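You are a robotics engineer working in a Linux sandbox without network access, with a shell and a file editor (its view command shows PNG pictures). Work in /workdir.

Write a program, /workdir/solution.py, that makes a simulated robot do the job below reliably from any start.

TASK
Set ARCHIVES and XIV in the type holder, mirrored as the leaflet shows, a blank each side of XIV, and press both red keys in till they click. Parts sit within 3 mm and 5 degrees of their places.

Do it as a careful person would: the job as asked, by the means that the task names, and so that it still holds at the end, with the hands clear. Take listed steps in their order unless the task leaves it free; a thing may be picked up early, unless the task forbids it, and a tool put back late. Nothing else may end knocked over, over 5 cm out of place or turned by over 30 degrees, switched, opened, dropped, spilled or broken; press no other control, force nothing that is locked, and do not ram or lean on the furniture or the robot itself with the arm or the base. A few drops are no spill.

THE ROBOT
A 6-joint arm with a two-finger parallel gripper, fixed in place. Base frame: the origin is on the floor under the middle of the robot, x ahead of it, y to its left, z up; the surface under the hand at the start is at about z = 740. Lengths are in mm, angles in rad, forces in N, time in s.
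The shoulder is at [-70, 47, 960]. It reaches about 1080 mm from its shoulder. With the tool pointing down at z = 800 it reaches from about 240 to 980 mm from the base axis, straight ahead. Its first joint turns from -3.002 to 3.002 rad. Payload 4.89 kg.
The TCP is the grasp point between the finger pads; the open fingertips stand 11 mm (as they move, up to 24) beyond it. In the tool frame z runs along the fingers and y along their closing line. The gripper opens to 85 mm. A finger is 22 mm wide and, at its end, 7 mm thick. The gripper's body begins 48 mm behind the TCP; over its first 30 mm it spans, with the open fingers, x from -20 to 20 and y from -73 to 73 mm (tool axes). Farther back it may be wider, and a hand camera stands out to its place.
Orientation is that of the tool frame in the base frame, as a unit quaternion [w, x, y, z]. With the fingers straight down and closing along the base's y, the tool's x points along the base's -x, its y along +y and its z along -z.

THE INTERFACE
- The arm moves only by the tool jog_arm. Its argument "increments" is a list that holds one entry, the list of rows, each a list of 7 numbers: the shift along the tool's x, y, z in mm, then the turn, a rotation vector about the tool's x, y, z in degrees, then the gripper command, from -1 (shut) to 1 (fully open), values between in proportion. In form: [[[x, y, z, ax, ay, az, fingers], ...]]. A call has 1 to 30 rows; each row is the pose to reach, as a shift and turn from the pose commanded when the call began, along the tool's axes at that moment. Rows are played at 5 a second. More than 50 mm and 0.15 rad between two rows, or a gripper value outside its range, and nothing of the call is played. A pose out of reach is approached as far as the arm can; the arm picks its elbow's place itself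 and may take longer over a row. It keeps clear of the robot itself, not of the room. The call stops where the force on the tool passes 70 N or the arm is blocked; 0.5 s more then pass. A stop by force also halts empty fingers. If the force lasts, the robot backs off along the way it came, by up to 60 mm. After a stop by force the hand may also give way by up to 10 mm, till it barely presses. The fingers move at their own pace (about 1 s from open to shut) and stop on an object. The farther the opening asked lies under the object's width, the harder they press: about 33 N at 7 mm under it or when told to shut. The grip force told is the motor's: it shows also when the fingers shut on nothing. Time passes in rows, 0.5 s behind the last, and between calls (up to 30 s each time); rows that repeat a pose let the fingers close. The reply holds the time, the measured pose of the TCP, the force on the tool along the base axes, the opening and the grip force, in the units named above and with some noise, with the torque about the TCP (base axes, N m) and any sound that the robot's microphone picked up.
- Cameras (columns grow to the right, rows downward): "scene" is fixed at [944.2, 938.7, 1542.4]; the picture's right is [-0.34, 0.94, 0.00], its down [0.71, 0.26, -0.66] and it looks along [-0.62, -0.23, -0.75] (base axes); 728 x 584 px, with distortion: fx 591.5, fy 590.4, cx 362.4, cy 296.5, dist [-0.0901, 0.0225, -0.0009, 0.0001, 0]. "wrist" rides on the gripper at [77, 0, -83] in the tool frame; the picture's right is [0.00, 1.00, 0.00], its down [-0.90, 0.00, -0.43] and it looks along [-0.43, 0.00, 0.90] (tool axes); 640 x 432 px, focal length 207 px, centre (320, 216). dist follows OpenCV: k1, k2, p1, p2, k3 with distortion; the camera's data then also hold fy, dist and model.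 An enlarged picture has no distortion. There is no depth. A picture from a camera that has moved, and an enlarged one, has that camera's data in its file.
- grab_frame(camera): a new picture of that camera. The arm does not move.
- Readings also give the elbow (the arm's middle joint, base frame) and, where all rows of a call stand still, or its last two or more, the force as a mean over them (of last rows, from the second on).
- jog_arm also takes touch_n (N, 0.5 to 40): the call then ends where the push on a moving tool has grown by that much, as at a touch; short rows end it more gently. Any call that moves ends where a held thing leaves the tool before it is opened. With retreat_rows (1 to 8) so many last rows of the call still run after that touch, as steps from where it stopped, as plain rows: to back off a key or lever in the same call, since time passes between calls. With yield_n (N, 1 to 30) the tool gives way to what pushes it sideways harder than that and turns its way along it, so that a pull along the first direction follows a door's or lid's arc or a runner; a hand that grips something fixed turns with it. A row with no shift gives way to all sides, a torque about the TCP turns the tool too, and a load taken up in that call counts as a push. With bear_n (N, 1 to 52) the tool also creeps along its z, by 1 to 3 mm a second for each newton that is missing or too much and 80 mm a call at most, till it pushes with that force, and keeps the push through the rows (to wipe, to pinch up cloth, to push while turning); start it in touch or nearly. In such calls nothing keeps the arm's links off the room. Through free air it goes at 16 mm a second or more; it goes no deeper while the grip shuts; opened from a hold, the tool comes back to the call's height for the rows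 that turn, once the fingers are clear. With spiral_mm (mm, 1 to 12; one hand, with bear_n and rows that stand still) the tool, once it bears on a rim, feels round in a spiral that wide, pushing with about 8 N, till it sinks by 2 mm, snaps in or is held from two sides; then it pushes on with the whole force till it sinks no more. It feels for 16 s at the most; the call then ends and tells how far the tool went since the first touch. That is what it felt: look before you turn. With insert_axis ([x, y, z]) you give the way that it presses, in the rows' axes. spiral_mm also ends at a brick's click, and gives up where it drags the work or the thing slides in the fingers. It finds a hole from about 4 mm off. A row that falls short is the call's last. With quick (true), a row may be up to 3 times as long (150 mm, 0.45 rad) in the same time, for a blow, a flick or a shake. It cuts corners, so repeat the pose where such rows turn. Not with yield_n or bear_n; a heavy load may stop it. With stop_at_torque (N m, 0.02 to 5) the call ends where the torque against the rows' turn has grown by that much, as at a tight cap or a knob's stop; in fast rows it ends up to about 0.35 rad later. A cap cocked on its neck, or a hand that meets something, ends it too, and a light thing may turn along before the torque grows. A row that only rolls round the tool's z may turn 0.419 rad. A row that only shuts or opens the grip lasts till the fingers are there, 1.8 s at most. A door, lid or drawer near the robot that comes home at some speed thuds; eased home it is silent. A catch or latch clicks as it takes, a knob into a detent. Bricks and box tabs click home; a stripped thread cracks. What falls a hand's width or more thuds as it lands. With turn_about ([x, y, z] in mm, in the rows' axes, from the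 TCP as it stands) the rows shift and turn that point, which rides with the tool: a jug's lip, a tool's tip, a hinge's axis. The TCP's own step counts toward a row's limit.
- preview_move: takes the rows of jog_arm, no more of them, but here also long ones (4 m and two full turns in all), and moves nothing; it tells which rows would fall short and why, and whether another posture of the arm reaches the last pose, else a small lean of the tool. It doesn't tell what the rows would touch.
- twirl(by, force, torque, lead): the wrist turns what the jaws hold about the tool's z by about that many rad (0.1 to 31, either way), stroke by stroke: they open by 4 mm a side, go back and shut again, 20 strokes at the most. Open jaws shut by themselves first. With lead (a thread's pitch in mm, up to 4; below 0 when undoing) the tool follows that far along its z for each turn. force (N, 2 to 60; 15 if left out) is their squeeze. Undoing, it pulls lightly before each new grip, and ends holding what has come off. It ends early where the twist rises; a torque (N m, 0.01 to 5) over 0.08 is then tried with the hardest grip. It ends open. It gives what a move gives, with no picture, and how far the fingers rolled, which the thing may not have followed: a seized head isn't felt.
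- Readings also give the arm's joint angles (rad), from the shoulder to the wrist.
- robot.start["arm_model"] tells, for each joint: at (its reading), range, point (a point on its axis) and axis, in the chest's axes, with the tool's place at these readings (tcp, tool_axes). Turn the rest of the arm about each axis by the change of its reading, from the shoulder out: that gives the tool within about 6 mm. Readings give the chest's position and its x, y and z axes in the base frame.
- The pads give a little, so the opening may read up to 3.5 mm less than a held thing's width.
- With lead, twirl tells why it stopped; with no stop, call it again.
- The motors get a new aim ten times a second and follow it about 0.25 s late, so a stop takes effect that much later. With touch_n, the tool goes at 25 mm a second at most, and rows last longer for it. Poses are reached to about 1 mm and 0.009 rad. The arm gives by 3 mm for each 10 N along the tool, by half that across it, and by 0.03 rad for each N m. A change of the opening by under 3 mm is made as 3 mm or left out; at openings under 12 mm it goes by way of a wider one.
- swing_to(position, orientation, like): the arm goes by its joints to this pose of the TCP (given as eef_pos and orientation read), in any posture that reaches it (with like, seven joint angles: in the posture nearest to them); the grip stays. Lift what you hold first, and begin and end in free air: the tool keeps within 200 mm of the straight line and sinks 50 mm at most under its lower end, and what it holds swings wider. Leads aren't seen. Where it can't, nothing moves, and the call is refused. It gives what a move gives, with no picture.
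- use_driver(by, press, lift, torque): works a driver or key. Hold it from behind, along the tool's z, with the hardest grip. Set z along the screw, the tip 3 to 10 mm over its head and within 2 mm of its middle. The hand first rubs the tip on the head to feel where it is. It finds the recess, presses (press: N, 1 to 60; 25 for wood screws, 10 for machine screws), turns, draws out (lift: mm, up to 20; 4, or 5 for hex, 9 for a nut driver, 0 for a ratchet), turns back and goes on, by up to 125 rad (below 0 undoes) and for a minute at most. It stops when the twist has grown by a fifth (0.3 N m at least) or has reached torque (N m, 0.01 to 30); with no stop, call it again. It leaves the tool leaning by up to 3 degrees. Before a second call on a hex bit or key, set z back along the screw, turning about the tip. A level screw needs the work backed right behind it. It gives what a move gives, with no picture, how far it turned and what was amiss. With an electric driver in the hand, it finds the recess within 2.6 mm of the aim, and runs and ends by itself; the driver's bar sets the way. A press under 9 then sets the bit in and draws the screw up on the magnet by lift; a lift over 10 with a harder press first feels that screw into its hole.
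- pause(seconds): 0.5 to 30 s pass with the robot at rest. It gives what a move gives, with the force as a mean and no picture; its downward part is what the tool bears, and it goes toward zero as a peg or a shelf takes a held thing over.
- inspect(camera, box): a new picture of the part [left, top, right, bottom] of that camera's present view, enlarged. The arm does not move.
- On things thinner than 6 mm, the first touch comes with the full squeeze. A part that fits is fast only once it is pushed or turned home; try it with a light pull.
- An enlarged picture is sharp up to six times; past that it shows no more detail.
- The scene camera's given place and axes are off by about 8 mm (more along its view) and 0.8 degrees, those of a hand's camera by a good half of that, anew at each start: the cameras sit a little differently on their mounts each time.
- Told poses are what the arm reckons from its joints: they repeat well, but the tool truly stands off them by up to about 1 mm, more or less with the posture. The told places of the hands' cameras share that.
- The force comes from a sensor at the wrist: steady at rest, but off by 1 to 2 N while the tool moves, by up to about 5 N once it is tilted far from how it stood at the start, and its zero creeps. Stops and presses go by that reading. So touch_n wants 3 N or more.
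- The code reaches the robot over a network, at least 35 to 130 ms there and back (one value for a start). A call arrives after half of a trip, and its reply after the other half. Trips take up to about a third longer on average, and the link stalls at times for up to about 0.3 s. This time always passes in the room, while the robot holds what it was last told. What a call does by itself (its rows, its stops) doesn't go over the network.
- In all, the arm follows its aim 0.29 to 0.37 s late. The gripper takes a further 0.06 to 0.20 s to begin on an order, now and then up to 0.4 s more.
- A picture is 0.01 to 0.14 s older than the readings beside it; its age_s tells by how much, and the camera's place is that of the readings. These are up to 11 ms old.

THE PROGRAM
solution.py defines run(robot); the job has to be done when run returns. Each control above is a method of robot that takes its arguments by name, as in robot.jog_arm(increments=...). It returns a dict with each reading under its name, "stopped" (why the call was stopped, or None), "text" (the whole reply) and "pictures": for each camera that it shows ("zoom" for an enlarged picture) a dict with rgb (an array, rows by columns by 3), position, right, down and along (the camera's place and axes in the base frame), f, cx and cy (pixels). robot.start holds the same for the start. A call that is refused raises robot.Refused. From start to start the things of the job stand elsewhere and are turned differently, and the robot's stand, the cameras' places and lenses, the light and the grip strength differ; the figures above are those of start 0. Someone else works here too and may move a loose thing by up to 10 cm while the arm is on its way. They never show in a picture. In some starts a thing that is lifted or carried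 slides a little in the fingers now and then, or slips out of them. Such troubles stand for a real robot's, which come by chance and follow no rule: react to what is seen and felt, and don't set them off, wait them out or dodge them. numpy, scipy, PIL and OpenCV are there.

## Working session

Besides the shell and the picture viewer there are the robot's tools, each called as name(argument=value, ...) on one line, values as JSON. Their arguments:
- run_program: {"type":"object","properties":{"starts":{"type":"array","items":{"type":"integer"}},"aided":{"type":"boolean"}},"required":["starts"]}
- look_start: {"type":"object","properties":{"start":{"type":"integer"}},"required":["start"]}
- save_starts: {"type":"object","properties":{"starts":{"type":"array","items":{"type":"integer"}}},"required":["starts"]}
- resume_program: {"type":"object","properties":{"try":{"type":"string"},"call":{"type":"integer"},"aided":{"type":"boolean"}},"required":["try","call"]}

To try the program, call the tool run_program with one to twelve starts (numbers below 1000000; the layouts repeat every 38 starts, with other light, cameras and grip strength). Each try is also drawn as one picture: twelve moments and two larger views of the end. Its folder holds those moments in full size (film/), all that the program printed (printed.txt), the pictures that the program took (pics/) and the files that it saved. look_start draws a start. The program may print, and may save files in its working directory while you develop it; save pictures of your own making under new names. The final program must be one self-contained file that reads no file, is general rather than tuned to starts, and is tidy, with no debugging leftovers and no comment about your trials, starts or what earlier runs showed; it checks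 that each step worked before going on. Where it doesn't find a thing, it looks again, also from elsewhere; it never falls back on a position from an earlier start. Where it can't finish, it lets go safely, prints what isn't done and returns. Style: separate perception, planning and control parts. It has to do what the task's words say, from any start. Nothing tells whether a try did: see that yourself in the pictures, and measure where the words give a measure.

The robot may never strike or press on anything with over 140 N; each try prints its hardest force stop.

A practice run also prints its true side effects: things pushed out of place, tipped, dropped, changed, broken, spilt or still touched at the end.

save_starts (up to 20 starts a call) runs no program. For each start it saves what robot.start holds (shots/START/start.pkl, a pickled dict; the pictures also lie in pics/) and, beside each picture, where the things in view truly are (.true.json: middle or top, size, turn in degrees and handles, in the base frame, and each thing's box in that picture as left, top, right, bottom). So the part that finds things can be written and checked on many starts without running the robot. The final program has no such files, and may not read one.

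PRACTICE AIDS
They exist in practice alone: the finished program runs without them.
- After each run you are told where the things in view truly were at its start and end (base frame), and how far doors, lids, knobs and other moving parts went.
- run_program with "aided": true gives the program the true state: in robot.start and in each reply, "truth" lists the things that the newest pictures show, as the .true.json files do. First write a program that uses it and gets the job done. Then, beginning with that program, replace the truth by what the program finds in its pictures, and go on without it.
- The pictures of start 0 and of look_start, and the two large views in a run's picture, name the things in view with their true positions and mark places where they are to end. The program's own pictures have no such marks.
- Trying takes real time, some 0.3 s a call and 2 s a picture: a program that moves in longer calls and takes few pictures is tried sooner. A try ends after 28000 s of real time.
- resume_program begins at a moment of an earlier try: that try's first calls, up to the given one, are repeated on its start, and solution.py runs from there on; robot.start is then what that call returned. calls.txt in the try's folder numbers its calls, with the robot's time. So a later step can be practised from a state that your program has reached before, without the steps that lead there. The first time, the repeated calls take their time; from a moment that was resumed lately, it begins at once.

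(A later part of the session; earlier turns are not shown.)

```bash
cd /workdir && cat dev/src/c_scene.py dev/src/d_parts.py
```

```text
# =================================================================================================
# Perception: holder, trays, leaflet and clutter
# =================================================================================================

def rotated_search(layers, patterns, half, step, yaws):
    """Best response over the yaws at each cell of some maps, and the yaw that gives it.

    `patterns` gives, for points in the sought thing's frame, one filter for each layer.
    """
    cells = grid(half, half, step)
    responses = np.array([
        sum(cv2.filter2D(np.float32(layer), -1, np.float32(kernel), borderType=cv2.BORDER_REPLICATE)
            for layer, kernel in zip(layers, patterns(cells @ rotation_by(yaw * UP))))
        for yaw in yaws])
    return responses.max(axis=0), yaws[responses.argmax(axis=0)]


def contrast_filter(plus, minus):
    return plus / plus.sum() - minus / minus.sum()


def top_view(views, centre, half, step, blockers=()):
    """Level cells round a point, their warmth (1 on wood) and tint, and whether a view shows them."""
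    cells = grid(half, half, step) + centre
    total = np.zeros((3, *cells.shape[:2]), np.float32)
    for view in views:
        blur = max(0.4 * step * view.pixels_per_mm(np.asarray(centre)), 0.3)
        warmth, tint = (view.sample(cv2.GaussianBlur(layer, (0, 0), blur), cells)
                        for layer in (view.warmth, view.tint))
        shown = view.shows(cells, blockers)
        if shown.any():
            wood = np.percentile(warmth[shown], 60)
            total += np.array([warmth / wood, tint, np.ones_like(tint)]) * shown
    return cells, *(total[:2] / np.maximum(total[2], 1)), total[2] > 0


def holder_patterns(points):
    x, y = HOLDER_SIZE[:2] / 2
    in_line = abs(abs(points[..., 1]) - CHANNEL_Y[0])
    channels = (in_line < CHANNEL_WIDTH / 2 + 3) & (abs(points[..., 0]) < CHANNEL_LENGTH / 2 + 3)
    frame = in_rectangle(points, x - 1, y - 1) & ~channels
    around = in_rectangle(points, x + 16, y + 16) & ~in_rectangle(points, x + 2, y + 2)
    seats = (in_line < 12) & (abs(points[..., 0] + (CHANNEL_LENGTH - SEAT_LENGTH) / 2) < 9)
    near_seats = (in_line < 24) & (abs(points[..., 0]) < x) & ~seats
    return contrast_filter(around, frame), 0.7 * contrast_filter(seats, near_seats)


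def find_holder(views, centre, half):
    """The pose of the steel frame with two red seats in the square round a point, or None."""
    step, top = 3.0, (*centre[:2], TABLE_Z + HOLDER_SIZE[2])
    cells, warmth, tint, shown = top_view(views, top, half, step)
    layers = np.where(shown, np.clip(warmth, 0, 1), 0.6), np.clip(-tint / 0.5, 0, 1)
    response, yaw = rotated_search(layers, holder_patterns, 140, step,
                                   np.radians(np.arange(0, 360, 4)))
    best = np.unravel_index(response.argmax(), response.shape)
    return level_pose(cells[best], yaw[best]) if response[best] > 0.6 else None


def tray_patterns(points):
    x, y = TRAY_SIZE[:2] / 2 - TRAY_RIM
    inside = in_rectangle(points, x - 2, y - 2) & ~in_rectangle(points, x - 22, y - 22)
    around = in_rectangle(points, x + 18, y + 18) & ~in_rectangle(points, x + 2, y + 2)
    return [contrast_filter(around, inside)]


def find_trays(views, centre, half, blockers):
    """Poses of the two felt-lined trays in the square round a point, as far as they are seen."""
    step, floor = 4.0, (*centre[:2], TABLE_Z + TRAY_FLOOR)
    cells, warmth, _, shown = top_view(views, floor, half, step, blockers)
    layer = np.where(shown, np.clip(warmth, 0.3, 0.9), 0.75)
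    response, yaw = rotated_search([layer], tray_patterns, 170, step,
                                   np.radians(np.arange(0, 180, 3)))
    trays = []
    while response.max() > 0.15 and len(trays) < 2:
        best = np.unravel_index(response.argmax(), response.shape)
        tray = level_pose(cells[best] - TRAY_FLOOR * UP, yaw[best])
        trays.append(fit_pose(tray_edges(), tray, views, FLAT, (8, 6, 4), blockers)[0])
        response[np.linalg.norm(cells - cells[best], axis=-1) < TRAY_SIZE[1]] = 0
    return trays


def leaflet_pattern(step):
    """Points on the leaflet's sheet, in the frame of its lower edge, and their grey levels."""
    width, height = (int(side) for side in LEAFLET_SIZE)
    sheet = np.ones((height, width), np.float32)
    for left, top, right, bottom, grey in LEAFLET_PRINT:
        sheet[top:bottom, left:right] = grey
    sheet = cv2.GaussianBlur(np.log(sheet), (0, 0), step / 3)
    rows, columns = np.mgrid[step // 2 + 2:height - 2:step, step // 2 + 2:width - 2:step]
    points = np.stack([columns - width / 2, height + 6 - rows, 0 * rows], axis=-1).reshape(-1, 3)
    return apply(sheet_pose(np.eye(4)), points), sheet[rows, columns].ravel()


def correlation(values, pattern, weights):
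    """Weighted correlation of each row of values with a pattern."""
    total = np.maximum(weights.sum(axis=-1, keepdims=True), 1e-6)
    values, pattern = (array - (array * weights).sum(axis=-1, keepdims=True) / total
                       for array in (values, pattern))
    power = (weights * values ** 2).sum(axis=-1) * (weights * pattern ** 2).sum(axis=-1)
    return (weights * values * pattern).sum(axis=-1) / np.sqrt(power + 1e-6)


def print_maps(view, blur):
    """The view's brightness, evened out against glare, and which pixels the hand leaves free."""
    free = np.float32(view.shows(view.eye + 500 * view.rays()))
    wide = cv2.GaussianBlur(view.light * free, (0, 0), 14) / (cv2.GaussianBlur(free, (0, 0), 14) + 1e-3)
    return cv2.GaussianBlur(np.tanh((view.light - wide) / 0.2), (0, 0), blur), free


def find_leaflet(views, centre, half):
    """The leaflet's pose in the square round a point, found by its print, or None."""

    def agreement(places, yaw, points, grey, maps):
        turn, score, seen = rotation_by(yaw * UP), 0, 0
        for view, layers in zip(views, maps):
            pixels = view.project(places[:, None] + points @ turn.T)
            light, free = (sample_pixels(layer, pixels) for layer in layers)
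            facing = unit(view.eye - places) @ turn @ sheet_pose(np.eye(4))[:3, 2] > 0.1
            score += correlation(light, grey, free) * free.mean(axis=1) * facing
            seen += free.mean(axis=1)
        return score / np.maximum(seen, 0.4 * len(views))

    def refined(place, step):
        def loss(values):
            return -agreement(np.array([(*values[:2], TABLE_Z)]), values[2] / 200, *pattern, maps)[0]

        pattern, maps = leaflet_pattern(step), [print_maps(view, step / 6) for view in views]
        results = [optimize.minimize(loss, start, method="Nelder-Mead", options=dict(
            initial_simplex=start + np.vstack([np.zeros(3), step * np.eye(3)]), xatol=0.3, fatol=0.01))
            for start in place]
        return min(results, key=lambda result: result.fun)

    places = (grid(half, half, 18) + (*centre[:2], TABLE_Z)).reshape(-1, 3)
    coarse = *leaflet_pattern(28), [print_maps(view, 5) for view in views]
    candidates = []
    for yaw in np.radians(np.arange(0, 360, 7.5)):
        score = agreement(places, yaw, *coarse)
        candidates.append((score.max(), *places[score.argmax(), :2], 200 * yaw))
    best = refined([refined(np.array(sorted(candidates)[-6:])[:, 1:], 16).x], 6)
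    return level_pose((*best.x[:2], TABLE_Z), best.x[2] / 200) if -best.fun > 0.4 else None


def find_hampers(views, centre, half, blockers):
    """Boxes round hampers of yellow cloth. The near rim cuts the cloth off in a straight line."""
    step, (depth, width, height) = 4.0, HAMPER_SIZE
    cells, _, tint, _ = top_view(views, (*centre[:2], TABLE_Z + height), half, step, blockers)
    yellow = cv2.morphologyEx(np.uint8(tint > 0.6), cv2.MORPH_CLOSE, np.ones((7, 7), np.uint8))
    yellow = cv2.morphologyEx(yellow, cv2.MORPH_OPEN, np.ones((3, 3), np.uint8))
    boxes = []
    for outline in cv2.findContours(yellow, cv2.RETR_EXTERNAL, cv2.CHAIN_APPROX_SIMPLE)[0]:
        if cv2.contourArea(outline) * step ** 2 < 0.2 * depth * width:
            continue
        columns, rows = cv2.approxPolyDP(cv2.convexHull(outline), 1.5, True)[:, 0].T
        corners = cells[rows, columns]
        inward = np.cross(UP, np.roll(corners, -1, 0) - corners)
        rim = dot(inward, unit(corners - views[0].eye)).argmax()
        frame = level_pose(corners[rim], np.arctan2(inward[rim, 1], inward[rim, 0]))
        x, y, _ = apply(inverse(frame), corners).T
        slack = max(width - np.ptp(y), 10)
        boxes += [box_between(frame, (x.min() - 8, y.min() - slack, -height),
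                              (x.min() + depth, y.max() + slack, 0)),
                  box_between(frame, (x.min() + 25, y.min(), 0),
                              (x.min() + depth, y.max(), CLOTH_BULGE))]
    return boxes


# =================================================================================================
# Perception: letters, blanks and keys
# =================================================================================================

def material_of(kind):
    return {"blank": "steel", "key": "red"}.get(kind, "brass")


def material_map(view, material):
    """How much each pixel looks like a material, from 0 to 1."""
    if material == "steel":
        coldest = np.percentile(view.warmth, 0.5)
        return np.clip(1.2 - (view.warmth - coldest) / 0.2, 0, 1)
    if material == "red":
        return np.clip((-view.tint - 0.3) / 0.3, 0, 1)
    return np.clip((view.tint - 0.5) / 0.3, 0, 1)


@lru_cache(None)
def glyph_image(letter, blur):
    """The glyph at ten pixels a millimetre, round pixel (200, 200)."""
    image = np.zeros((401, 401), np.float32)
    cv2.fillPoly(image, [np.int32(outline * 10 + 200.5) for outline in glyph_outlines(letter)], 1)
    return cv2.GaussianBlur(image, (0, 0), 10 * blur)


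def glyph_pattern(letter, points, blur):
    """The glyph's brightness at points of its plane, and which of them lie over the body."""
    return (sample_pixels(glyph_image(letter, blur), points[..., :2] * 10 + 200).ravel(),
            in_rectangle(points, *SIZE[letter][:2] / 2 - 0.4).ravel())


@lru_cache(None)
def glyph_filters():
    """For each letter and yaw: a zero-mean pattern of unit power, and the body's mask."""
    names = list(itertools.product(GLYPHS, np.radians(np.arange(0, 360, 10))))
    patterns, masks = map(np.float32, zip(*(
        glyph_pattern(letter, grid(17, 17, 1) @ rotation_by(yaw * UP), 0.7) for letter, yaw in names)))
    patterns = (patterns - (dot(patterns, masks) / masks.sum(axis=1))[:, None]) * masks
    return names, unit(patterns), masks


def glyph_likeness(letter, pose, view):
    """Correlation between a letter's glyph and what the view shows in its place."""
    cells = grid(13, 13, 0.35)
    points = apply(pose, cells + SIZE[letter][2] / 2 * UP)
    pattern, on_body = glyph_pattern(letter, cells, 0.3)
    seen = view.sample(view.light - view.tint, points).ravel()
    return float(correlation(seen, pattern, on_body & view.shows(points).ravel()))


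def find_letters(view, floor_at, blockers):
    """The letters that stand with their glyphs up."""
    height = SIZE["A"][2]
    cells = grid(210, 210, 1) + view.middle_at(TABLE_Z + TRAY_FLOOR + height)
    blur = 0.5 * view.pixels_per_mm(cells[210, 210])
    face = view.sample(cv2.GaussianBlur(view.light - view.tint, (0, 0), blur), cells)
    brass = view.sample(material_map(view, "brass"), cells) * view.shows(cells, blockers)
    likely = (ndimage.uniform_filter(brass, 19) > 0.25) & ndimage.binary_erosion(
        view.shows(cells), iterations=14)
    rows, columns = np.nonzero(likely)
    if not len(rows):
        return []
    windows = np.lib.stride_tricks.sliding_window_view(np.pad(face - face.mean(), 17), (35, 35))
    windows = windows[rows, columns].reshape(len(rows), -1)
    names, patterns, masks = glyph_filters()
    power = windows ** 2 @ masks.T - (windows @ masks.T) ** 2 / masks.sum(axis=1)
    scores = windows @ patterns.T / np.sqrt(np.maximum(power, 0) + 0.01 * masks.sum(axis=1))
    letters, points = [], cells[rows, columns]
    while scores.max() > 0.62:
        near = np.linalg.norm(points - points[scores.max(axis=1).argmax()], axis=1)
        local, fits = np.flatnonzero(near < 7), []
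        for letter, chosen in zip(GLYPHS, np.split(np.arange(len(names)), len(GLYPHS))):
            block = scores[np.ix_(local, chosen)]
            if block.max() < scores.max() - 0.15:
                continue
            cell, turn = np.unravel_index(block.argmax(), block.shape)
            top = view.along_ray(points[local[cell]], floor_at(points[local[cell]]) + height)
            for flip in (0, np.pi):
                pose = level_pose(top - height / 2 * UP, names[chosen[turn]][1] + flip)
                pose, _ = fit_pose(part_edges(letter), pose, [view], FLAT, (1.5, 1, 1))
                fits.append(Part(letter, pose, glyph_likeness(letter, pose, view)))
        letters.append(max(fits, key=lambda part: part.score))
        scores[near < 14] = 0
    return [letter for letter in letters if letter.score > 0.75]


def find_patches(view, material, blockers):
    """Middles and strengths of part-sized patches of a material that no known thing explains."""
    step = 1.5
    cells = grid(210, 210, step) + view.middle_at(TABLE_Z + 20)
    layer = view.sample(material_map(view, material), cells)
    shown = view.shows(cells, blockers)
    if material == "steel":
        x, y = SIZE["blank"][:2] / 2
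        strength, _ = rotated_search(
            [np.where(shown, layer, 0.5)],
            lambda points: [contrast_filter(in_rectangle(points, x - 2, y - 3), in_rectangle(
                points, x + 6, y + 6) & ~in_rectangle(points, x + 1.5, y + 1.5))],
            40, step, np.radians(np.arange(0, 180, 10)))
        strength *= shown
    else:
        solid = cv2.morphologyEx(layer * shown, cv2.MORPH_OPEN, np.ones((6, 6), np.uint8))
        strength = cv2.GaussianBlur(solid, (0, 0), 7 / step)
    patches = []
    while strength.max() > 0.45:
        best = np.unravel_index(strength.argmax(), strength.shape)
        patches.append((float(strength[best]), cells[best]))
        strength[np.linalg.norm(cells - cells[best], axis=-1) < 26] = 0
    return patches


def place_by_outline(kind, face, views, point, floor):
    """The pose near a point, resting on a face, in which a part best covers its colour."""
    step = 1.5
    cells = grid(60, 60, step) + (*point[:2], floor)
    cells = [view.along_ray(cells + (point[2] - floor) * UP, floor) for view in views]
    layers = [view.sample(material_map(view, material_of(kind)), seen)
              for view, seen in zip(views, cells)]
    best_score, best = -np.inf, None
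    for yaw in np.radians(np.arange(0, 180, 12)):
        pose = resting_pose(kind, rotation_by(yaw * UP) @ face, point, floor)
        box = Box(pose, SIZE[kind] / 2)
        if kind == "blank":  # Its sides mirror the surroundings, so only its top counts.
            box = Box(shifted(pose, (pose[2, 3] - floor) * UP), box.half * (abs(face[2]) < 0.5) + 0.1)
        response = 0
        for view, seen, layer in zip(views, cells, layers):
            inside = box.hides(view.eye, seen)
            ring = ndimage.binary_dilation(inside, iterations=4) & ~inside
            response += cv2.filter2D(layer, -1, np.float32(contrast_filter(inside, ring)))
        response = response[30:-30, 30:-30]
        if response.max() > best_score:
            row, column = np.unravel_index(response.argmax(), response.shape)
            best_score, best = response.max(), shifted(pose, step * np.array([column - 10, row - 10, 0]))
    return best


def same_place(kind, pose, other):
    """Whether two poses put a part the same way, as far as its shape tells."""
    turn = pose[:3, :3].T @ other[:3, :3]
    alike = abs(np.diag(turn)) if kind == "blank" else np.diag(turn)
    if kind in SAME_BOTH_WAYS:
        alike[:2] = abs(alike[:2])
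    return alike.min() > 0.9 and offset(pose, other)[0] < 6


def identify(kinds, views, point, floor, blockers):
    """Which of the kinds lies near a point, and how. Gives the part and its lead over any rival."""
    fits = []
    for kind in kinds:
        edges, faces = part_edges(kind), resting_rotations()
        for face in faces[:1] + faces[1:5:2]:
            start = place_by_outline(kind, face, views, point, floor)
            tried = []
            for over, quarters in itertools.product((0, np.pi), range(4)):
                turn = rotation_by(quarters * np.pi / 2 * UP) @ start[:3, :3]
                pose = pose_of(start[:3, 3], turn @ rotation_by(over * face[0]))
                if any(same_place(kind, pose, other) for other in tried):
                    continue
                tried.append(pose)
                pose, score = fit_pose(edges, pose, views, FLAT, (4, 2.5, 1.5, 1), blockers)
                fits.append((edge_evidence(edges, pose, views, blockers), Part(kind, pose, score)))
    evidence, best = max(fits, key=lambda fit: fit[0])
    rival = max(other for other, part in fits
                if part.kind != best.kind or not same_place(best.kind, best.pose, part.pose))
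    return best, (evidence - rival) / len(views)
```

```bash
cd /workdir && cat dev/src/e_arm.py dev/src/f_grasp.py dev/src/g_control.py
```

```text
# =================================================================================================
# Planning: the bench, the arm and the room between them
# =================================================================================================

class Trouble(Exception):
    """A step did not work out."""


@dataclass
class Bench:
    """What is known to stand on the table."""
    holder: np.ndarray = None
    leaflet: np.ndarray = None
    trays: list = field(default_factory=list)
    clutter: list = field(default_factory=list)
    parts: list = field(default_factory=list)

    def floor_at(self, point):
        """The height at which a loose part rests here."""
        if in_rectangle(apply(inverse(self.holder), point), *HOLDER_SIZE[:2] / 2):
            return TABLE_Z + HOLDER_SIZE[2]
        for tray in self.trays:
            if in_rectangle(apply(inverse(tray), point), *TRAY_SIZE[:2] / 2):
                return TABLE_Z + TRAY_FLOOR
        return TABLE_Z

    def tall_boxes(self):
        return self.clutter + ([] if self.leaflet is None else leaflet_boxes(self.leaflet))

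    def part_boxes(self, without=None):
        return [part.box() for part in self.parts if part is not without]

    def obstacles(self, without=None):
        boxes = [box.grown(10) for box in self.tall_boxes()] + self.part_boxes(without)
        return boxes + holder_boxes(self.holder) + sum(map(tray_boxes, self.trays), [])


def clearance(centres, radii, boxes, floor=TABLE_Z, enough=15.0):
    """The least room, up to `enough`, that each row of spheres has from the floor and the boxes."""
    least = np.minimum((centres[..., 2] - radii - floor).min(axis=-1), enough)
    low = centres.min(axis=0) - (radii + enough)[:, None]
    high = centres.max(axis=0) + (radii + enough)[:, None]
    for box in boxes:
        extent = abs(box.pose[:3, :3]) @ box.half
        near = ((box.pose[:3, 3] + extent > low) & (box.pose[:3, 3] - extent < high)).all(axis=1)
        if near.any():
            least = np.minimum(least, (box.distance(centres[:, near]) - radii[near]).min(axis=-1))
    return least


def finger_spheres(narrow, wide):
    """Spheres (x, y, z, radius) in the tool frame round fingers that move between two gaps."""
    tip, edge, outer = fingertip_z(narrow), PAD_WIDTH / 2, wide / 2 + PAD_THICKNESS
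    outline = ([(x, tip) for x in np.linspace(-edge, edge, 5)]
               + [(x, tip - back) for x in (-edge, edge) for back in (4, 8, 12, 16, 21)])
    one = [(x, y, z, 1.0) for x, z in outline for y in np.linspace(narrow / 2, outer, 3)]
    for x in (-1, 1):
        one += [(5 * x, outer, tip - 22, 8), (5 * x, outer + 3, tip - 34, 11),
                (8 * x, outer + 10, tip - 50, 16)]
    return np.concatenate([one, np.multiply(one, (1, -1, 1, 1))])


# The gripper's links and body, its plug and the camera on its bracket.
HAND_SPHERES = np.array([(0, 42, -50, 25), (0, -42, -50, 25), (0, 48, -68, 28), (0, -48, -68, 28),
                         (0, 0, -68, 26), (0, 0, -105, 43), (0, 0, -145, 45), (-48, 0, -110, 26),
                         (55, 0, -112, 20), (84, 0, -97, 30)], float)


def placed(poses, spheres):
    """Centres and radii of spheres that ride with each of some poses."""
    return spheres[..., :3] @ poses[:, :3, :3].swapaxes(1, 2) + poses[:, None, :3, 3], spheres[..., 3]


class Kinematics:
    """The arm with its elbow up. Joints: base, shoulder, elbow, wrist pitch, yaw and roll."""
    UPPER_ARM, FOREARM, SIDESTEP, WRIST, HAND = 425.0, 392.0, 134.0, 100.0, 242.0
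    LOW = np.array([-2.9, -1.5, 0.35, -1.0, 0.45, -2.93])
    HIGH = np.array([2.9, 1.85, 2.6, 4.6, 2.7, 2.93])

    def __init__(self, base):
        self.base = np.array(base, float)

    @staticmethod
    def _plane(turn):
        """The level axes along and across the plane in which the arm bends."""
        cos, sin = np.cos(turn), np.sin(turn)
        return np.stack([cos, sin, 0 * cos], axis=-1), np.stack([-sin, cos, 0 * cos], axis=-1)

    def joints(self, tools):
        """Joint angles for a stack of tool poses, and whether they lie well inside the ranges."""
        x, z = tools[:, :3, 0], tools[:, :3, 2]
        centre = tools[:, :3, 3] - self.HAND * z - self.base
        radius = np.maximum(np.hypot(centre[:, 0], centre[:, 1]), self.SIDESTEP)
        turn = np.arctan2(centre[:, 1], centre[:, 0]) - np.arcsin(self.SIDESTEP / radius)
        out, side = self._plane(turn)
        link = unit(np.cross(z, side))
        wrist = centre - self.WRIST * link
        far, high = dot(wrist, out), wrist[:, 2]
        cos = np.clip((far ** 2 + high ** 2 - self.UPPER_ARM ** 2 - self.FOREARM ** 2)
                      / (2 * self.UPPER_ARM * self.FOREARM), -1, 1)
        elbow = np.arccos(cos)
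        shoulder = np.arctan2(far, high) - np.arctan2(self.FOREARM * np.sin(elbow),
                                                      self.UPPER_ARM + self.FOREARM * cos)
        joints = np.stack([turn, shoulder, elbow,
                           shoulder + elbow + np.arctan2(link[:, 2], dot(link, out)),
                           np.arccos(np.clip(dot(z, side), -1, 1)),
                           np.arctan2(-dot(x, np.cross(z, link)), -dot(x, link))], axis=-1)
        return joints, ((joints > self.LOW) & (joints < self.HIGH)).all(axis=-1)

    def _chain(self, joints):
        out, side = self._plane(joints[:, 0])
        _, shoulder, bend, pitch, yaw, roll = joints.T[..., None]
        elbow = self.base + self.UPPER_ARM * (np.sin(shoulder) * out + np.cos(shoulder) * UP)
        wrist = elbow + self.FOREARM * (np.sin(shoulder + bend) * out + np.cos(shoulder + bend) * UP)
        link = np.cos(pitch - shoulder - bend) * out + np.sin(pitch - shoulder - bend) * UP
        z = np.cos(yaw) * side + np.sin(yaw) * np.cross(side, link)
        x = -np.cos(roll) * link - np.sin(roll) * np.cross(z, link)
        return side, elbow, wrist, wrist + self.SIDESTEP * side + self.WRIST * link, link, x, z

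    def tools(self, joints):
        """Tool poses for a stack of joint angles."""
        *_, centre, _, x, z = self._chain(joints)
        tools = np.tile(np.eye(4), (len(joints), 1, 1))
        tools[:, :3] = np.stack([x, np.cross(z, x), z, centre + self.HAND * z], axis=-1)
        return tools

    def spheres(self, joints):
        """Centres and radii of spheres round the arm's links, for a stack of joint angles."""
        side, elbow, wrist, centre, link, _, z = self._chain(joints)
        links = [((self.base + elbow) / 2 + 138 * side, elbow + 138 * side, 50, 10),
                 (elbow + 147 * side, elbow + 27 * side, 56, 6),
                 (elbow + 7 * side, wrist + 7 * side, 39, 20),
                 (wrist - 13 * side, wrist + 127 * side, 41, 8),
                 (centre - 110 * link, centre + 10 * link, 41, 7),
                 (centre - 20 * z, centre + 80 * z, 41, 5)]
        centres = [start + share * (end - start) for start, end, _, count in links
                   for share in np.linspace(0, 1, count)]
        return np.stack(centres, axis=1), np.repeat(*np.array([row[2:] for row in links]).T)

    def room(self, joints, boxes):
        """The clearance of the arm and the hand's body."""
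        return np.minimum(clearance(*self.spheres(joints), boxes),
                          clearance(*placed(self.tools(joints), HAND_SPHERES), boxes))


# =================================================================================================
# Planning: ways and looks
# =================================================================================================

ROW_SHIFT, ROW_TURN = 42.0, 0.13
CRUISE_FLOOR = TABLE_Z + 44.0


def plan_way(arm, start, tool, boxes, riders):
    """Tool poses, a row apart, from some joint angles to a pose; `riders` are spheres on the tool.

    The joints move evenly, in an arc as high as is needed, and the hand rolls early or late.
    """
    end = arm.joints(tool[None])[0][0]
    share = np.linspace(0, 1, 81)
    arc = np.sin(np.pi * share) ** 0.6
    best_room, best = -np.inf, None
    for lift, roll in itertools.product((0, .03, .06, .1, .16, .24, .35), (1, 0.4, 2.5)):
        joints = start + np.outer(share, end - start) + np.outer(arc, [0, -lift, 0, -lift, 0, 0])
        joints[:, 5] = start[5] + (end[5] - start[5]) * (1 - (1 - share) ** (1 / roll) if roll < 1
                                                         else share ** roll)
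        room = np.minimum(arm.room(joints, boxes),
                          clearance(*placed(arm.tools(joints), riders), boxes, CRUISE_FLOOR))
        spare = (room - np.minimum(np.interp(share, (0, 1), room[[0, -1]]) - 2, 5)).min()
        if spare > best_room:
            best_room, best = spare, joints
        if spare >= 0:
            break
    if best_room < -6:
        raise Trouble("there is no free way for the arm")
    tools = arm.tools(best)
    turns = Rotation.from_matrix(tools[:-1, :3, :3].swapaxes(1, 2) @ tools[1:, :3, :3]).magnitude()
    shifts = np.linalg.norm(np.diff(tools[:, :3, 3], axis=0), axis=1)
    rows = np.r_[0, np.cumsum(np.maximum(shifts / ROW_SHIFT, turns / ROW_TURN) + 1e-6)]
    marks = np.linspace(0, rows[-1], int(np.ceil(rows[-1])) + 1)[1:]
    return arm.tools(np.column_stack([np.interp(marks, rows, joint) for joint in best.T]))


def tilted(azimuth, tilt):
    """The rotation that tips the vertical towards a compass direction."""
    return rotation_by(tilt * np.array([-np.sin(azimuth), np.cos(azimuth), 0]))


def plan_look(arm, start, bench, target, distance, slant=np.eye(3), heading=None):
    """The tool pose from which the hand's camera best sees a point, clear of the fingers.

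    The camera is wanted along the z axis of `slant`, and on the side `heading` of the hand.
    """
    past_fingers = rotation_by([np.pi, 0, 0]) @ rotation_by([0, np.radians(8), 0])
    leans = [(0, 0)] + list(itertools.product(np.radians(np.arange(0, 360, 45)),
                                              np.radians([10, 20, 30, 42])))
    tools, costs = [], []
    for (azimuth, tilt), yaw in itertools.product(leans, np.radians(np.arange(0, 360, 30))):
        sight = slant @ tilted(azimuth, tilt)
        rotation = sight @ rotation_by(yaw * UP) @ past_fingers
        tools.append(pose_of(target + distance * sight[:, 2] - rotation @ CAMERA_PLACE, rotation))
        costs.append(8 * tilt + (0 if heading is None else -4 * np.cos(yaw - heading)))
    tools = np.array(tools)
    joints, usable = arm.joints(tools)
    boxes = bench.obstacles()
    usable &= arm.room(joints, boxes) > 8
    usable &= clearance(*placed(tools, finger_spheres(FULL_GAP, FULL_GAP)), boxes, CRUISE_FLOOR) > 4
    for box in bench.tall_boxes():
        usable &= ~box.hides(target, apply_each(tools, CAMERA_PLACE))
    if not usable.any():
        raise Trouble("the camera cannot be brought there")
    costs = np.where(usable, costs + 0.5 * abs(joints - start).max(axis=1), np.inf)
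    return tools[costs.argmin()]


def apply_each(poses, point):
    return poses[:, :3, :3] @ point + poses[:, :3, 3]


# =================================================================================================
# Planning: grasps and regrasps
# =================================================================================================

APPROACH_PLAY = 7.0
HOVER = 42.0
REGRASP_COST = 5.0
MOST_LEAN_CAMERA_UP, MOST_LEAN_CAMERA_DOWN, MOST_LEAN_TO_SET = np.radians([56, 36, 36])


@dataclass
class Grasps:
    """Tool poses in a part's frame, with the width gripped and a cost for a poor hold."""
    tools: np.ndarray
    widths: np.ndarray
    costs: np.ndarray
    fingers: np.ndarray


@lru_cache(None)
def grasps_of(kind):
    """Grasps across each axis of a part, from all round, at the depths that its supports allow."""
    half, body = SIZE[kind] / 2, body_corners(kind)
    cells = np.stack(np.meshgrid(*[np.arange(0.5 - h, h) for h in half]), axis=-1).reshape(-1, 3)
    cells = cells[spatial.Delaunay(body).find_simplex(cells) >= 0]
    angles = np.radians(np.add.outer([0, 90, 180, 270], [0, 10, 20, 35, 45, 55, 70, 80]).ravel())
    rows = []
    for axis, angle in itertools.product(range(3), angles):
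        y, width = np.eye(3)[axis], SIZE[kind][axis]
        if axis == 2 and kind in GLYPHS:
            continue
        z = rotation_by(angle * y) @ np.roll(y, 1)
        x = np.cross(y, z)
        face = cells[cells[:, axis] > half[axis] - 1.5]
        across, along = face @ x, face @ z
        stops = [(i, spare) for i in range(3) if abs(z[i]) > 0.5 for spare in (2.5, 7.0)]
        stops += [(2, CHANNEL_DEPTH + 1.6)] if z[2] < -0.5 else []
        for (i, spare), side in itertools.product(stops, np.arange(-10.5, 11, 1.5)):
            lean = x[i] * np.sign(z[i])
            depth = (half[i] - spare - side * lean - PAD_WIDTH / 2 * abs(lean)) / abs(z[i])
            under = (abs(across - side) < PAD_WIDTH / 2) & (along < depth)
            under &= along > depth - PAD_LENGTH
            if under.sum() < 55 or along.min() < depth - PAD_LENGTH - 12:
                continue
            cost = 150 / under.sum() + (abs(across[under].mean()) + abs(side)) / 12
            position = side * x + (depth - fingertip_z(width)) * z
            rows += [(pose_of(position, np.column_stack([way * x, way * y, z])), width, cost)
                     for way in (-1, 1)]
    tools, widths, costs = map(np.array, zip(*rows))
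    fingers = {width: finger_spheres(width, width + APPROACH_PLAY) for width in SIZE[kind]}
    return Grasps(tools, widths, costs, np.array([fingers[width] for width in widths]))


def backed_off(tools, distance=HOVER):
    return tools @ pose_of((0, 0, -distance))


def grasp_costs(arm, grasps, pose, boxes, wanted=True, setting=False):
    """The cost of each grasp with the part at a pose; infinite where the grasp is not possible."""
    tools = pose @ grasps.tools
    lean = np.arctan2(tools[:, 2, 0], -tools[:, 2, 2])
    index = np.flatnonzero(wanted & (abs(tools[:, 2, 1]) < 0.3) & (lean > -MOST_LEAN_CAMERA_DOWN)
                           & (lean < (MOST_LEAN_TO_SET if setting else MOST_LEAN_CAMERA_UP)))
    joints, usable = arm.joints(tools[index])
    above, also = arm.joints(backed_off(tools[index]))
    usable &= also & arm.joints(shifted(tools[index], HOVER * UP))[1]
    index, joints, above = index[usable], joints[usable], above[usable]
    costs = np.full(len(tools), np.inf)
    if len(index):
        body = np.minimum(arm.room(joints, boxes), arm.room(above, boxes))
        centres, radii = placed(tools[index], grasps.fingers[index])
        fingers = clearance(centres, radii[0], boxes, enough=2.0)
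        cost = ((6 if setting else 2) * lean[index] ** 2 + 3 * np.maximum(0.6 - joints[:, 2], 0)
                + (15 - body) / 10 + (2 - fingers) / 2)
        costs[index] = np.where((body > 0) & (fingers > 0), cost, np.inf)
    return costs


def work_spots(arm, bench, part, count=7):
    """Roomy places among the trays and the holder where a part can be put down and taken anew."""
    corners = np.concatenate([box.corners() for tray in bench.trays for box in tray_boxes(tray)]
                             + [box.corners() for box in holder_boxes(bench.holder)])
    cells = (grid(500, 500, 15) + (*bench.holder[:2, 3], TABLE_Z + 8)).reshape(-1, 3)
    cells = cells[spatial.Delaunay(corners[:, :2]).find_simplex(cells[:, :2]) >= 0]
    things = bench.tall_boxes() + bench.part_boxes(part) + holder_boxes(bench.holder)
    room = np.min([box.distance(cells) for box in things], axis=0)
    for rim in (box for tray in bench.trays for box in tray_boxes(tray)[1:]):
        room[rim.distance(cells) < SIZE[part.kind].max() / 2 + 16] = 0
    merit = np.minimum(room, 90) - 0.4 * np.maximum(np.hypot(*(cells - arm.base)[:, :2].T) - 780, 0)
    merit[room < SIZE[part.kind].max() / 2 + 20] = -np.inf
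    spots = []
    while len(spots) < count and np.isfinite(merit.max()):
        spots.append(cells[merit.argmax()])
        merit[np.linalg.norm(cells - spots[-1], axis=1) < 60] = -np.inf
    return spots


@dataclass
class Transfer:
    """One pick and put: the tool in the part's frame, the width gripped, and where the part goes."""
    part: Part
    grasp: np.ndarray
    width: float
    target: np.ndarray
    final: bool
    cost: float


def plan_transfer(arm, bench, part, place):
    """The first transfer of the cheapest way to bring a part to its place, or None.

    Where no one grasp suits both ends, the way leads over work spots, where the part is regrasped.
    """
    grasps, boxes = grasps_of(part.kind), bench.obstacles(without=part)
    here = grasp_costs(arm, grasps, part.pose, boxes) + grasps.costs
    turns = (0, np.pi) if part.kind in SAME_BOTH_WAYS else (0,)
    targets = [place @ level_pose((0, 0, 0), turn) for turn in turns]
    table = [grasp_costs(arm, grasps, target, boxes, setting=True) for target in targets]
    goals = len(targets)
    if np.isinf(here).all() or np.isinf(table).all():
        return None
    upright, *lying = resting_rotations()
    for faces, good_enough in (([], REGRASP_COST + 2), ([upright], np.inf), (lying, np.inf)):
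        for spot in work_spots(arm, bench, part) if faces else ():
            for face, yaw in itertools.product(faces, np.radians(np.arange(0, 360, 30))):
                rotation = rotation_by(yaw * UP) @ face
                targets.append(resting_pose(part.kind, rotation, spot, bench.floor_at(spot)))
                table.append(grasp_costs(arm, grasps, targets[-1], boxes))
        costs = np.array(table)
        to_go = np.r_[np.zeros(goals), np.full(len(targets) - goals, np.inf)]
        for _ in range(3):
            onward = (costs + to_go[:, None]).min(axis=0)
            to_go[goals:] = (costs[goals:] + grasps.costs + onward).min(axis=1) + REGRASP_COST
        total = here + costs + to_go[:, None]
        if total.min() < good_enough:
            target, grasp = np.unravel_index(total.argmin(), total.shape)
            return Transfer(part, grasps.tools[grasp], grasps.widths[grasp], targets[target],
                            target < goals, total.min())
    return None


# =================================================================================================
# Control
# =================================================================================================

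class Hand:
    """Moves the arm and the fingers, and takes the pictures."""

    def __init__(self, robot):
        self.robot, self.reading = robot, robot.start
        self.arm = Kinematics(np.add(robot.start["chest position"],
                                     robot.start["arm_model"]["point"][0]))
        self.told_mount = pose_of(CAMERA_PLACE, rotation_by([0, -CAMERA_PITCH, 0])
                                  @ rotation_by(np.pi / 2 * UP))
        self.mount = self.told_mount
        self.frame = View(robot.start["pictures"]["wrist"])
        self.gap_asked = FULL_GAP
        self.load = np.empty((0, 4))

    @property
    def tool(self):
        turn = Rotation.from_quat(np.roll(self.reading["orientation"], -1))
        return pose_of(self.reading["eef_pos"], turn.as_matrix())

    @property
    def joints(self):
        return np.delete(self.reading["joint angles"], 2)

    @property
    def gap(self):
        return self.reading["finger_gap"]

    def play(self, poses, hold=0, **guards):
        """Go through poses that lie a row apart; tells whether nothing stopped the arm."""
        for first in range(0, len(poses), 22):
            steps = inverse(self.tool) @ np.array(poses[first:first + 22])
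            turns = Rotation.from_matrix(steps[:, :3, :3]).as_rotvec(degrees=True)
            rows = [[*row, 2 * self.gap_asked / FULL_GAP - 1]
                    for row in np.hstack([steps[:, :3, 3], turns]).tolist()]
            rows += rows[-1:] * hold if first + 22 >= len(poses) else []
            self.reading = self.robot.jog_arm(increments=[rows], **guards)
            if self.reading["stopped"]:
                return False
        return True

    def line(self, pose, step=ROW_SHIFT, hold=0, **guards):
        """Go straight to a pose, `step` mm a row; tells whether nothing stopped the arm."""
        start = self.tool
        turn = Rotation.from_matrix(pose[:3, :3] @ start[:3, :3].T).as_rotvec()
        twist = np.r_[pose[:3, 3] - start[:3, 3], turn]
        count = int(max(np.linalg.norm(twist[:3]) / step, np.linalg.norm(turn) / ROW_TURN)) + 1
        return self.play([nudged(start, twist * (i + 1) / count) for i in range(count)],
                         hold, **guards)

    def travel(self, pose, boxes, hold=1):
        """Go to a pose through free air."""
        riders = np.vstack([finger_spheres(self.gap, max(self.gap, self.gap_asked)), self.load])
        arrived = self.play(plan_way(self.arm, self.joints, pose, boxes, riders), hold)
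        if arrived and offset(self.tool, pose)[0] > 3:
            arrived = offset(self.tool, pose)[0] < 40 and self.line(pose, hold=hold)
        if not arrived or offset(self.tool, pose)[0] > 8:
            raise Trouble("the arm did not get through")

    def set_gap(self, gap):
        self.gap_asked = float(np.clip(gap, 0, FULL_GAP))
        self.play([self.tool])

    def scene_view(self):
        return View(self.robot.grab_frame(camera="scene")["pictures"]["scene"])

    def view(self, points=None):
        """A picture from the hand's camera, enlarged to what holds the points."""
        if points is None:
            picture = self.robot.grab_frame(camera="wrist")["pictures"]["wrist"]
        else:
            self.frame.camera, size = self.tool @ self.mount, self.frame.size
            pixels = np.clip(self.frame.project(points), 0, size)
            low, high = pixels.min(axis=0), pixels.max(axis=0)
            extent = size * max(((high - low) / size).max(), 1 / 6)
            corner = np.clip((low + high - extent) / 2, 0, size - extent)
            box = np.round(np.r_[corner, corner + extent]).astype(int).tolist()
            picture = self.robot.inspect(camera="wrist", box=box)["pictures"]["zoom"]
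        view = View(picture)
        view.tool = pose_of(self.reading["eef_pos"], (view.camera @ inverse(self.told_mount))[:3, :3])
        view.camera, view.hand = view.tool @ self.mount, hand_boxes(view.tool, self.gap)
        return view
```

```bash
cd /workdir && for f in build.py util.py x_log.py x_data.py t_parts.py t_plan.py t_leaf.py t_cal.py t_why.py; do echo "### $f"; cat dev/$f; done; head -c 900 dev/glyph_block.txt
```

```text
### build.py
import glob,sys
def source(extra=()):
    s=''.join(open(f).read() for f in sorted(glob.glob('/workdir/dev/src/[a-y]_*.py')))
    return s.replace('@GLYPHS@\n',open('/workdir/dev/glyph_block.txt').read())
if __name__=='__main__':
    s=source(); open('/workdir/dev/lib.py','w').write(s)
    if len(sys.argv)>1:
        extra=''.join(open(f).read() for f in sys.argv[1:] if f!='final')
        open('/workdir/solution.py','w').write(s+extra)
### util.py
import sys,pickle,json,os,time; sys.path.insert(0,'/workdir/dev')
from lib import *
from mont import montage
np.set_printoptions(suppress=True,precision=2,linewidth=180)
TOLD=pose_of(CAMERA_PLACE, rotation_by([0, -CAMERA_PITCH, 0]) @ rotation_by(np.pi / 2 * UP))
def load(run): return pickle.load(open(f'/workdir/runs/{run}/log.pkl','rb'))
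def wview(e,mount=TOLD):
    v=View(e['pic']); v.rgb=e['pic']['rgb']
    if e.get('cam')=='scene': return v
    v.tool=pose_of(e['read']['eef_pos'],(v.camera@inverse(TOLD))[:3,:3]); v.camera=v.tool@mount; v.hand=hand_boxes(v.tool,e['read']['finger_gap']); return v
def truth(s): return json.load(open(f'/workdir/shots/{s%38}/pics/000_scene.true.json'))['things']
def draw(v,pts,col=(0,255,0),im=None,k=1):
    im=cv2.resize(np.ascontiguousarray(v.rgb[...,::-1]),None,fx=k,fy=k,interpolation=cv2.INTER_CUBIC) if im is None else im
    for p in (v.project(pts)+.5)*k-.5:
        if abs(p).max()<1e4: cv2.circle(im,tuple(np.round(p).astype(int).tolist()),0 if k==1 else 1,col,-1)
    return im
### x_log.py


import pickle
class Logged:
    """Development only: keeps every picture with the readings."""
    def __init__(self, robot):
        self._r, self.start, self.Refused, self.log, self.tag = robot, robot.start, robot.Refused, [], ''
        self.last = robot.start
    def __getattr__(self, name):
        def call(**kw):
            r = getattr(self._r, name)(**kw)
            if 'eef_pos' in r: self.last = r
            for cam, p in (r.get('pictures') or {}).items():
                self.log.append(dict(tag=self.tag, cam=cam, pic=p, truth=r.get('truth'), read={k: v for k, v in self.last.items() if k not in ('pictures', 'arm_model')}))
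            return r
        return call
    def save(self):
        pickle.dump(dict(start=self.start, log=self.log), open('log.pkl', 'wb'))
### x_data.py

def overview(robot, hand):
    v = View(robot.start['pictures']['scene'])
    c = v.eye + v.camera[:3, 2] * (740 - v.eye[2]) / v.camera[2, 2]
    H = find_holder([v], c, 600)
    hand.line(shifted(hand.tool, max(1110 - hand.tool[2, 3], 0) * UP))
    d = (H[:3, 3] - hand.arm.base) * (1, 1, 0); r = np.linalg.norm(d)
    p = hand.arm.base * (1, 1, 0) + d / r * min(r - 60, 750) + 1110 * UP
    q = hand.arm.joints(pose_of(p, rotation_by([np.pi, 0, 0]))[None])[0][0]
    V = []; robot.tag = 'over'
    for roll in (0.1, 1.4, 2.6):
        q[5] = roll
        hand.travel(hand.arm.tools(q[None])[0], [])
        V.append(hand.view())
    bench = Bench(find_holder(V, H[:3, 3], 300))
    bench.leaflet = find_leaflet(V, H[:3, 3], 450)
    bench.clutter = find_hampers(V, H[:3, 3], 760, [])
    robot.tag = 'cal'; C = []
    for k, roll in enumerate((2.3, 1.15, 0, -1.15, -2.3)):
        pose = plan_look(hand.arm, hand.joints, bench, bench.holder[:3, 3], (165, 230)[k % 2], heading=q[0] + np.pi - roll)
        hand.travel(pose, bench.obstacles(), hold=2)
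        C.append(hand.view(Box(bench.holder, HOLDER_SIZE / 2 + 15).corners()))
    hand.mount, bench.holder, miss = calibrate_mount(hand.mount, bench.holder, C)
    print('mount', (hand.mount[:3, 3] - CAMERA_PLACE).round(2), np.degrees(offset(hand.mount, hand.told_mount)[1]).round(2), 'holder', bench.holder[:3, 3].round(2), np.degrees(yaw_of(bench.holder)).round(2), miss)
    for v in V: v.camera = v.tool @ hand.mount
    bench.leaflet = find_leaflet(V, bench.leaflet[:3, 3], 20)
    bench.clutter = find_hampers(V, H[:3, 3], 760, [])
    bench.trays = find_trays(V, H[:3, 3], 520, bench.obstacles())
    return bench

def run(robot):
    T = robot.start['truth']; T = T['things'] if isinstance(T, dict) else T
    robot = Logged(robot)
    hand = Hand(robot)
    try:
        bench = overview(robot, hand)
        robot.start['bench'] = (hand.mount, bench.holder, bench.leaflet, bench.trays, [(b.pose, b.half) for b in bench.clutter])
        for tray in bench.trays:
            robot.tag = 'tray'
            c = tray[:3, 3] + 20 * UP
            hand.travel(plan_look(hand.arm, hand.joints, bench, c, 260), bench.obstacles())
            frame = level_pose(c, yaw_of(hand.tool))
            for x, y in itertools.product((-80, 80), (-90, 90)):
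                hand.view(apply(frame, grid(105, 115, 105).reshape(-1, 3) + (x, y, 0)))
        for t in T:
            if 'key' in t['name'] or 'blank' in t['name'] or t['tilt'] > 10:
                robot.tag = t
                c = np.array(t['centre'])
                az = np.arctan2(-c[1], 60 - c[0])
                for a in (-1.0, 1.0):
                    try:
                        hand.travel(plan_look(hand.arm, hand.joints, bench, c, 165, tilted(az + a, 0.55)), bench.obstacles())
                        hand.view(Box(pose_of(c), np.full(3, 30.0)).corners())
                    except Trouble as e: print(t['name'], e)
    finally:
        robot.save()
### t_parts.py
from util import *
M=pickle.load(open('mounts.pkl','rb')); ims=[]
for s in (4,12,18,1):
    D=load(f'011_start{s}'); m,H,Lf,Tr,Hm=M[s]; bench=Bench(H,Lf,Tr,[Box(*b) for b in Hm]); T=truth(s)
    V=[wview(e,m) for e in D['log'] if e['tag']=='tray']; t0=time.time()
    bl=bench.tall_boxes()+[box_between(H,(-107,-56,-18),(107,56,2))]
    found=sorted((p for v in V for p in find_letters(v,bench.floor_at,bl)),key=lambda p:-p.score)
    for p in found:
        if all(np.linalg.norm(p.position-q.position)>10 for q in bench.parts): bench.parts.append(p)
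    out=[]
    for p in bench.parts:
        t=min(T,key=lambda t:np.linalg.norm(p.position-t['centre']))
        ok=t['name']==f'letter {p.kind.lower()} type'
        out.append('%s %.2f'%(p.kind,p.score)+(' (%.1f %.1f %.0f)'%(*(p.position-t['centre'])[:2],(np.degrees(yaw_of(p.pose))-t['yaw']+180)%360-180) if ok else ' ?'))
    print(s,len(found),'%.1fs'%(time.time()-t0),'; '.join(out)); t0=time.time()
    for mat in ('red','steel','brass'):
        print('   ',mat,[(round(a,2),*p[:2].astype(int).tolist()) for v in V for a,p in find_patches(v,mat,bl+[b.grown(2) for b in bench.part_boxes()])])
    print('    %.1fs'%(time.time()-t0))
    E=[e for e in D['log'] if isinstance(e['tag'],dict)]
    for e0,e1 in zip(E[::2],E[1::2]):
        t=e0['tag']; t0=time.time(); kinds=['key'] if 'key' in t['name'] else ['blank'] if 'blank' in t['name'] else list(GLYPHS)
        vs=[wview(e,m) for e in (e0,e1)]; pt=np.array([*t['centre'][:2],760.])+(4,-3,0)
        p,lead=identify(kinds,vs,pt,bench.floor_at(pt),bench.part_boxes())
        print('   ',t['name'],t['yaw'],t['tilt'],'->',p.kind,(p.position-t['centre']).round(1),'up',p.pose[2,:3].round(),'nose yaw %.0f'%np.degrees(np.arctan2(-p.pose[1,2],-p.pose[0,2]) if abs(p.pose[2,2])<.5 else yaw_of(p.pose)),'score %.2f lead %.0f %.1fs'%(p.score,lead,time.time()-t0))
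        if p.kind!='blank' and len(ims)<12: ims.append(draw(vs[0],apply(p.pose,part_edges(p.kind).points))[60:372,160:480])
cv2.imwrite('m.png',montage(ims,5))
### t_plan.py
from util import *
B=pickle.load(open('bench.pkl','rb')); arm=Kinematics([60,0,960])
def true_parts(s):
    P=[]
    for t in truth(s):
        n=t['name']
        if 'holder' in n: H=level_pose((*t['centre'][:2],758),np.radians(t['yaw'])); continue
        kind=n.split()[1].upper() if 'letter' in n else 'blank' if 'blank' in n else 'key' if 'key' in n else None
        if kind is None: continue
        R=rotation_by(np.radians(t['yaw'])*UP)@(rotation_by([0,-np.pi/2,0]) if t['tilt']>45 else np.eye(3))
        P.append(Part(kind,resting_pose(kind,R,t['centre'],t['foot_top_z'][0])))
    return H,P
def lean(T): return round(np.degrees(np.arctan2(T[2,0],-T[2,2])))
if __name__=='__main__':
  for s in map(int,sys.argv[1:]):
    H,P=true_parts(s); _,Lf,Tr,Hm=B[s]
    bench=Bench(H,Lf,Tr,[Box(*b) for b in Hm],P); loose=list(P); out=[]; t0=time.time()
    for line,i in [(0,i) for i in range(8)]+[(1,i) for i in range(5)]+[(0,8),(1,5)]:
        kind=LINES[line][i]; place=H@place_in_line(line,i); txt=kind
        for _ in range(4):
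            plans=[p for q in loose if q.kind==kind and (p:=plan_transfer(arm,bench,q,place))]
            if not plans: txt+=' FAIL'; q=[q for q in loose if q.kind==kind][0]; q.pose=place; loose.remove(q); break
            p=min(plans,key=lambda p:p.cost); txt+=' (%d>%d c%.1f)'%(lean(p.part.pose@p.grasp),lean(p.target@p.grasp),p.cost)
            p.part.pose=p.target
            if p.final: loose.remove(p.part); break
        out.append(txt)
    print(s,'%.0fs'%(time.time()-t0),'; '.join(out))
### t_leaf.py
from util import *
import lib
B={}
for s in (1,4,12,16,18,22,23,24):
    L=load(f'010_start{s}')['log']; V=[wview(e) for e in L[:3]]
    H=find_holder(V,V[0].tool[:3,3],400)
    Lf=find_leaflet(V,H[:3,3],450)
    bl=leaflet_boxes(Lf)+[box_between(H,(-110,-60,-18),(110,60,0))]
    B[s]=(H,Lf,find_trays(V,H[:3,3],520,bl),find_hampers(V,H[:3,3],760,[]))
    pts,grey=leaflet_pattern(6); flat=apply(inverse(sheet_pose(np.eye(4))),pts); maps=[print_maps(v,1) for v in V]
    def loss(x):
        P=apply(level_pose((x[0],x[1],740),x[2]/200)@pose_of(rotation=rotation_by([x[3]/300,0,0])),flat+(0,x[4],0))
        sc=0;n=0
        for v,m in zip(V,maps):
            l,f=(sample_pixels(a,v.project(P[None])) for a in m); sc+=correlation(l,grey,f)[0]*f.mean(); n+=f.mean()
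        return -sc/n
    x0=np.r_[Lf[:2,3],yaw_of(Lf)*200,LEAFLET_SLOPE*300,0]
    r=optimize.minimize(loss,x0,method='Nelder-Mead',options=dict(initial_simplex=x0+np.vstack([np.zeros(5),6*np.eye(5)])))
    print(s,round(-loss(x0),2),round(-r.fun,2),r.x[:2]-x0[:2],np.degrees((r.x[2]-x0[2])/200).round(1),np.degrees(r.x[3]/300).round(1),r.x[4].round(1))
pickle.dump({k:(v[0],v[1],v[2],[(b.pose,b.half) for b in v[3]]) for k,v in B.items()},open('bench.pkl','wb'))
### t_cal.py
from util import *
M={}; ims=[]
for s in (4,12,18,1):
    D=load(f'011_start{s}'); V=[wview(e) for e in D['log'] if e['tag']=='over']; C=[wview(e) for e in D['log'] if e['tag']=='cal']
    H=find_holder(V,V[0].tool[:3,3],300)
    m,H,miss=calibrate_mount(TOLD,H,C+V)
    print(s,m[:3,3]-CAMERA_PLACE,np.degrees(Rotation.from_matrix(m[:3,:3]@TOLD[:3,:3].T).as_rotvec()),H[:3,3],np.degrees(yaw_of(H)).round(2),round(miss,2))
    V=[wview(e,m) for e in D['log'] if e['tag']=='over']
    Lf=find_leaflet(V,D['start']['bench'][2][:3,3],20); b=Bench(H,Lf); b.clutter=find_hampers(V,H[:3,3],760,[]); Tr=find_trays(V,H[:3,3],520,b.obstacles())
    M[s]=(m,H,Lf,Tr,[(c.pose,c.half) for c in b.clutter])
    T=[e for e in D['log'] if e['tag']=='tray']
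    ims+=[T[i]['pic']['rgb'][...,::-1] for i in ((0,3,5) if s!=12 else (1,4,6))]
pickle.dump(M,open('mounts.pkl','wb'))
cv2.imwrite('m.png',montage(ims,3,600))
### t_why.py
from t_plan import *
def why(s,pose,kind,bench,part=None):
    g=grasps_of(kind); tools=pose@g.tools; boxes=bench.obstacles(part); seen=set()
    print(s,kind,pose[:3,3].round(),'r',np.hypot(*(pose[:2,3]-[60,0])).round(),'yaw rel',round(np.degrees(yaw_of(pose)-np.arctan2(pose[1,3],pose[0,3]-60))))
    for i in np.argsort(g.costs):
        T=tools[i]; key=tuple(T[:3,:3].round(2).ravel())
        if key in seen or abs(T[2,1])>.3 or not -36<lean(T)<56: continue
        seen.add(key); q,ok=arm.joints(T[None])
        if q[0,2]<0.01: continue
        c,r=arm.spheres(q); d=np.array([b.distance(c[0])-r for b in boxes]); k=np.unravel_index(d.argmin(),d.shape)
        print('  w%.0f lean %d'%(g.widths[i],lean(T)),q[0],ok[0],'arm %.0f box %d sph %d'%(d.min(),*k),'hand %.0f'%clearance(*placed(T[None],HAND_SPHERES),boxes)[0])
for s,what in ((4,'A'),(4,'I'),(22,2),(22,7)):
    H,P=true_parts(s); _,Lf,Tr,Hm=B[s]; bench=Bench(H,Lf,Tr,[Box(*b) for b in Hm],P)
    if isinstance(what,str): q=[p for p in P if p.kind==what][0]; why(s,q.pose,what,bench,q)
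    else: why(s,H@place_in_line(0,what),LINES[0][what],bench)
# Outlines of the mirrored glyphs as seen from above, in tenths of a millimetre: "x,y x,y ...",
# with "|" before the outline of a hole.
GLYPHS = {
    "A": "-18,-95 -18,-85 -39,-81 -20,-32 50,-32 68,-81 45,-85 44,-94 58,-96 102,-95 102,-85 "
         "89,-81 86,-78 21,95 -20,96 -87,-80 -102,-86 -101,-96 | -13,-17 -16,-15 14,64 45,-15 "
         "44,-16",
    "R": "-42,-95 11,-15 33,-15 35,-16 35,-81 11,-86 11,-95 102,-95 101,-85 80,-81 79,78 81,81 "
         "102,84 104,86 104,95 -7,95 -37,89 -57,78 -66,67 -71,54 -72,36 -70,24 -64,10 -54,-1 "
         "-34,-12 -82,-79 -86,-83 -104,-86 -104,-95 | -4,2 -13,6 -22,16 -27,33 -27,51 -23,64 "
         "-14,74 2,79 34,78 33,1",
    "C": "-44,-93 -21,-95 3,-94 24,-90 39,-84 50,-77 66,-62 76,-45 82,-29 84,6 82,27 76,45 67,62 "
         "57,73 40,85 22,92 3,95 -40,95 -81,86 -81,41 -70,41 -65,68 -44,78 -31,80 -14,80 2,77 "
         "15,70 27,56 35,
```

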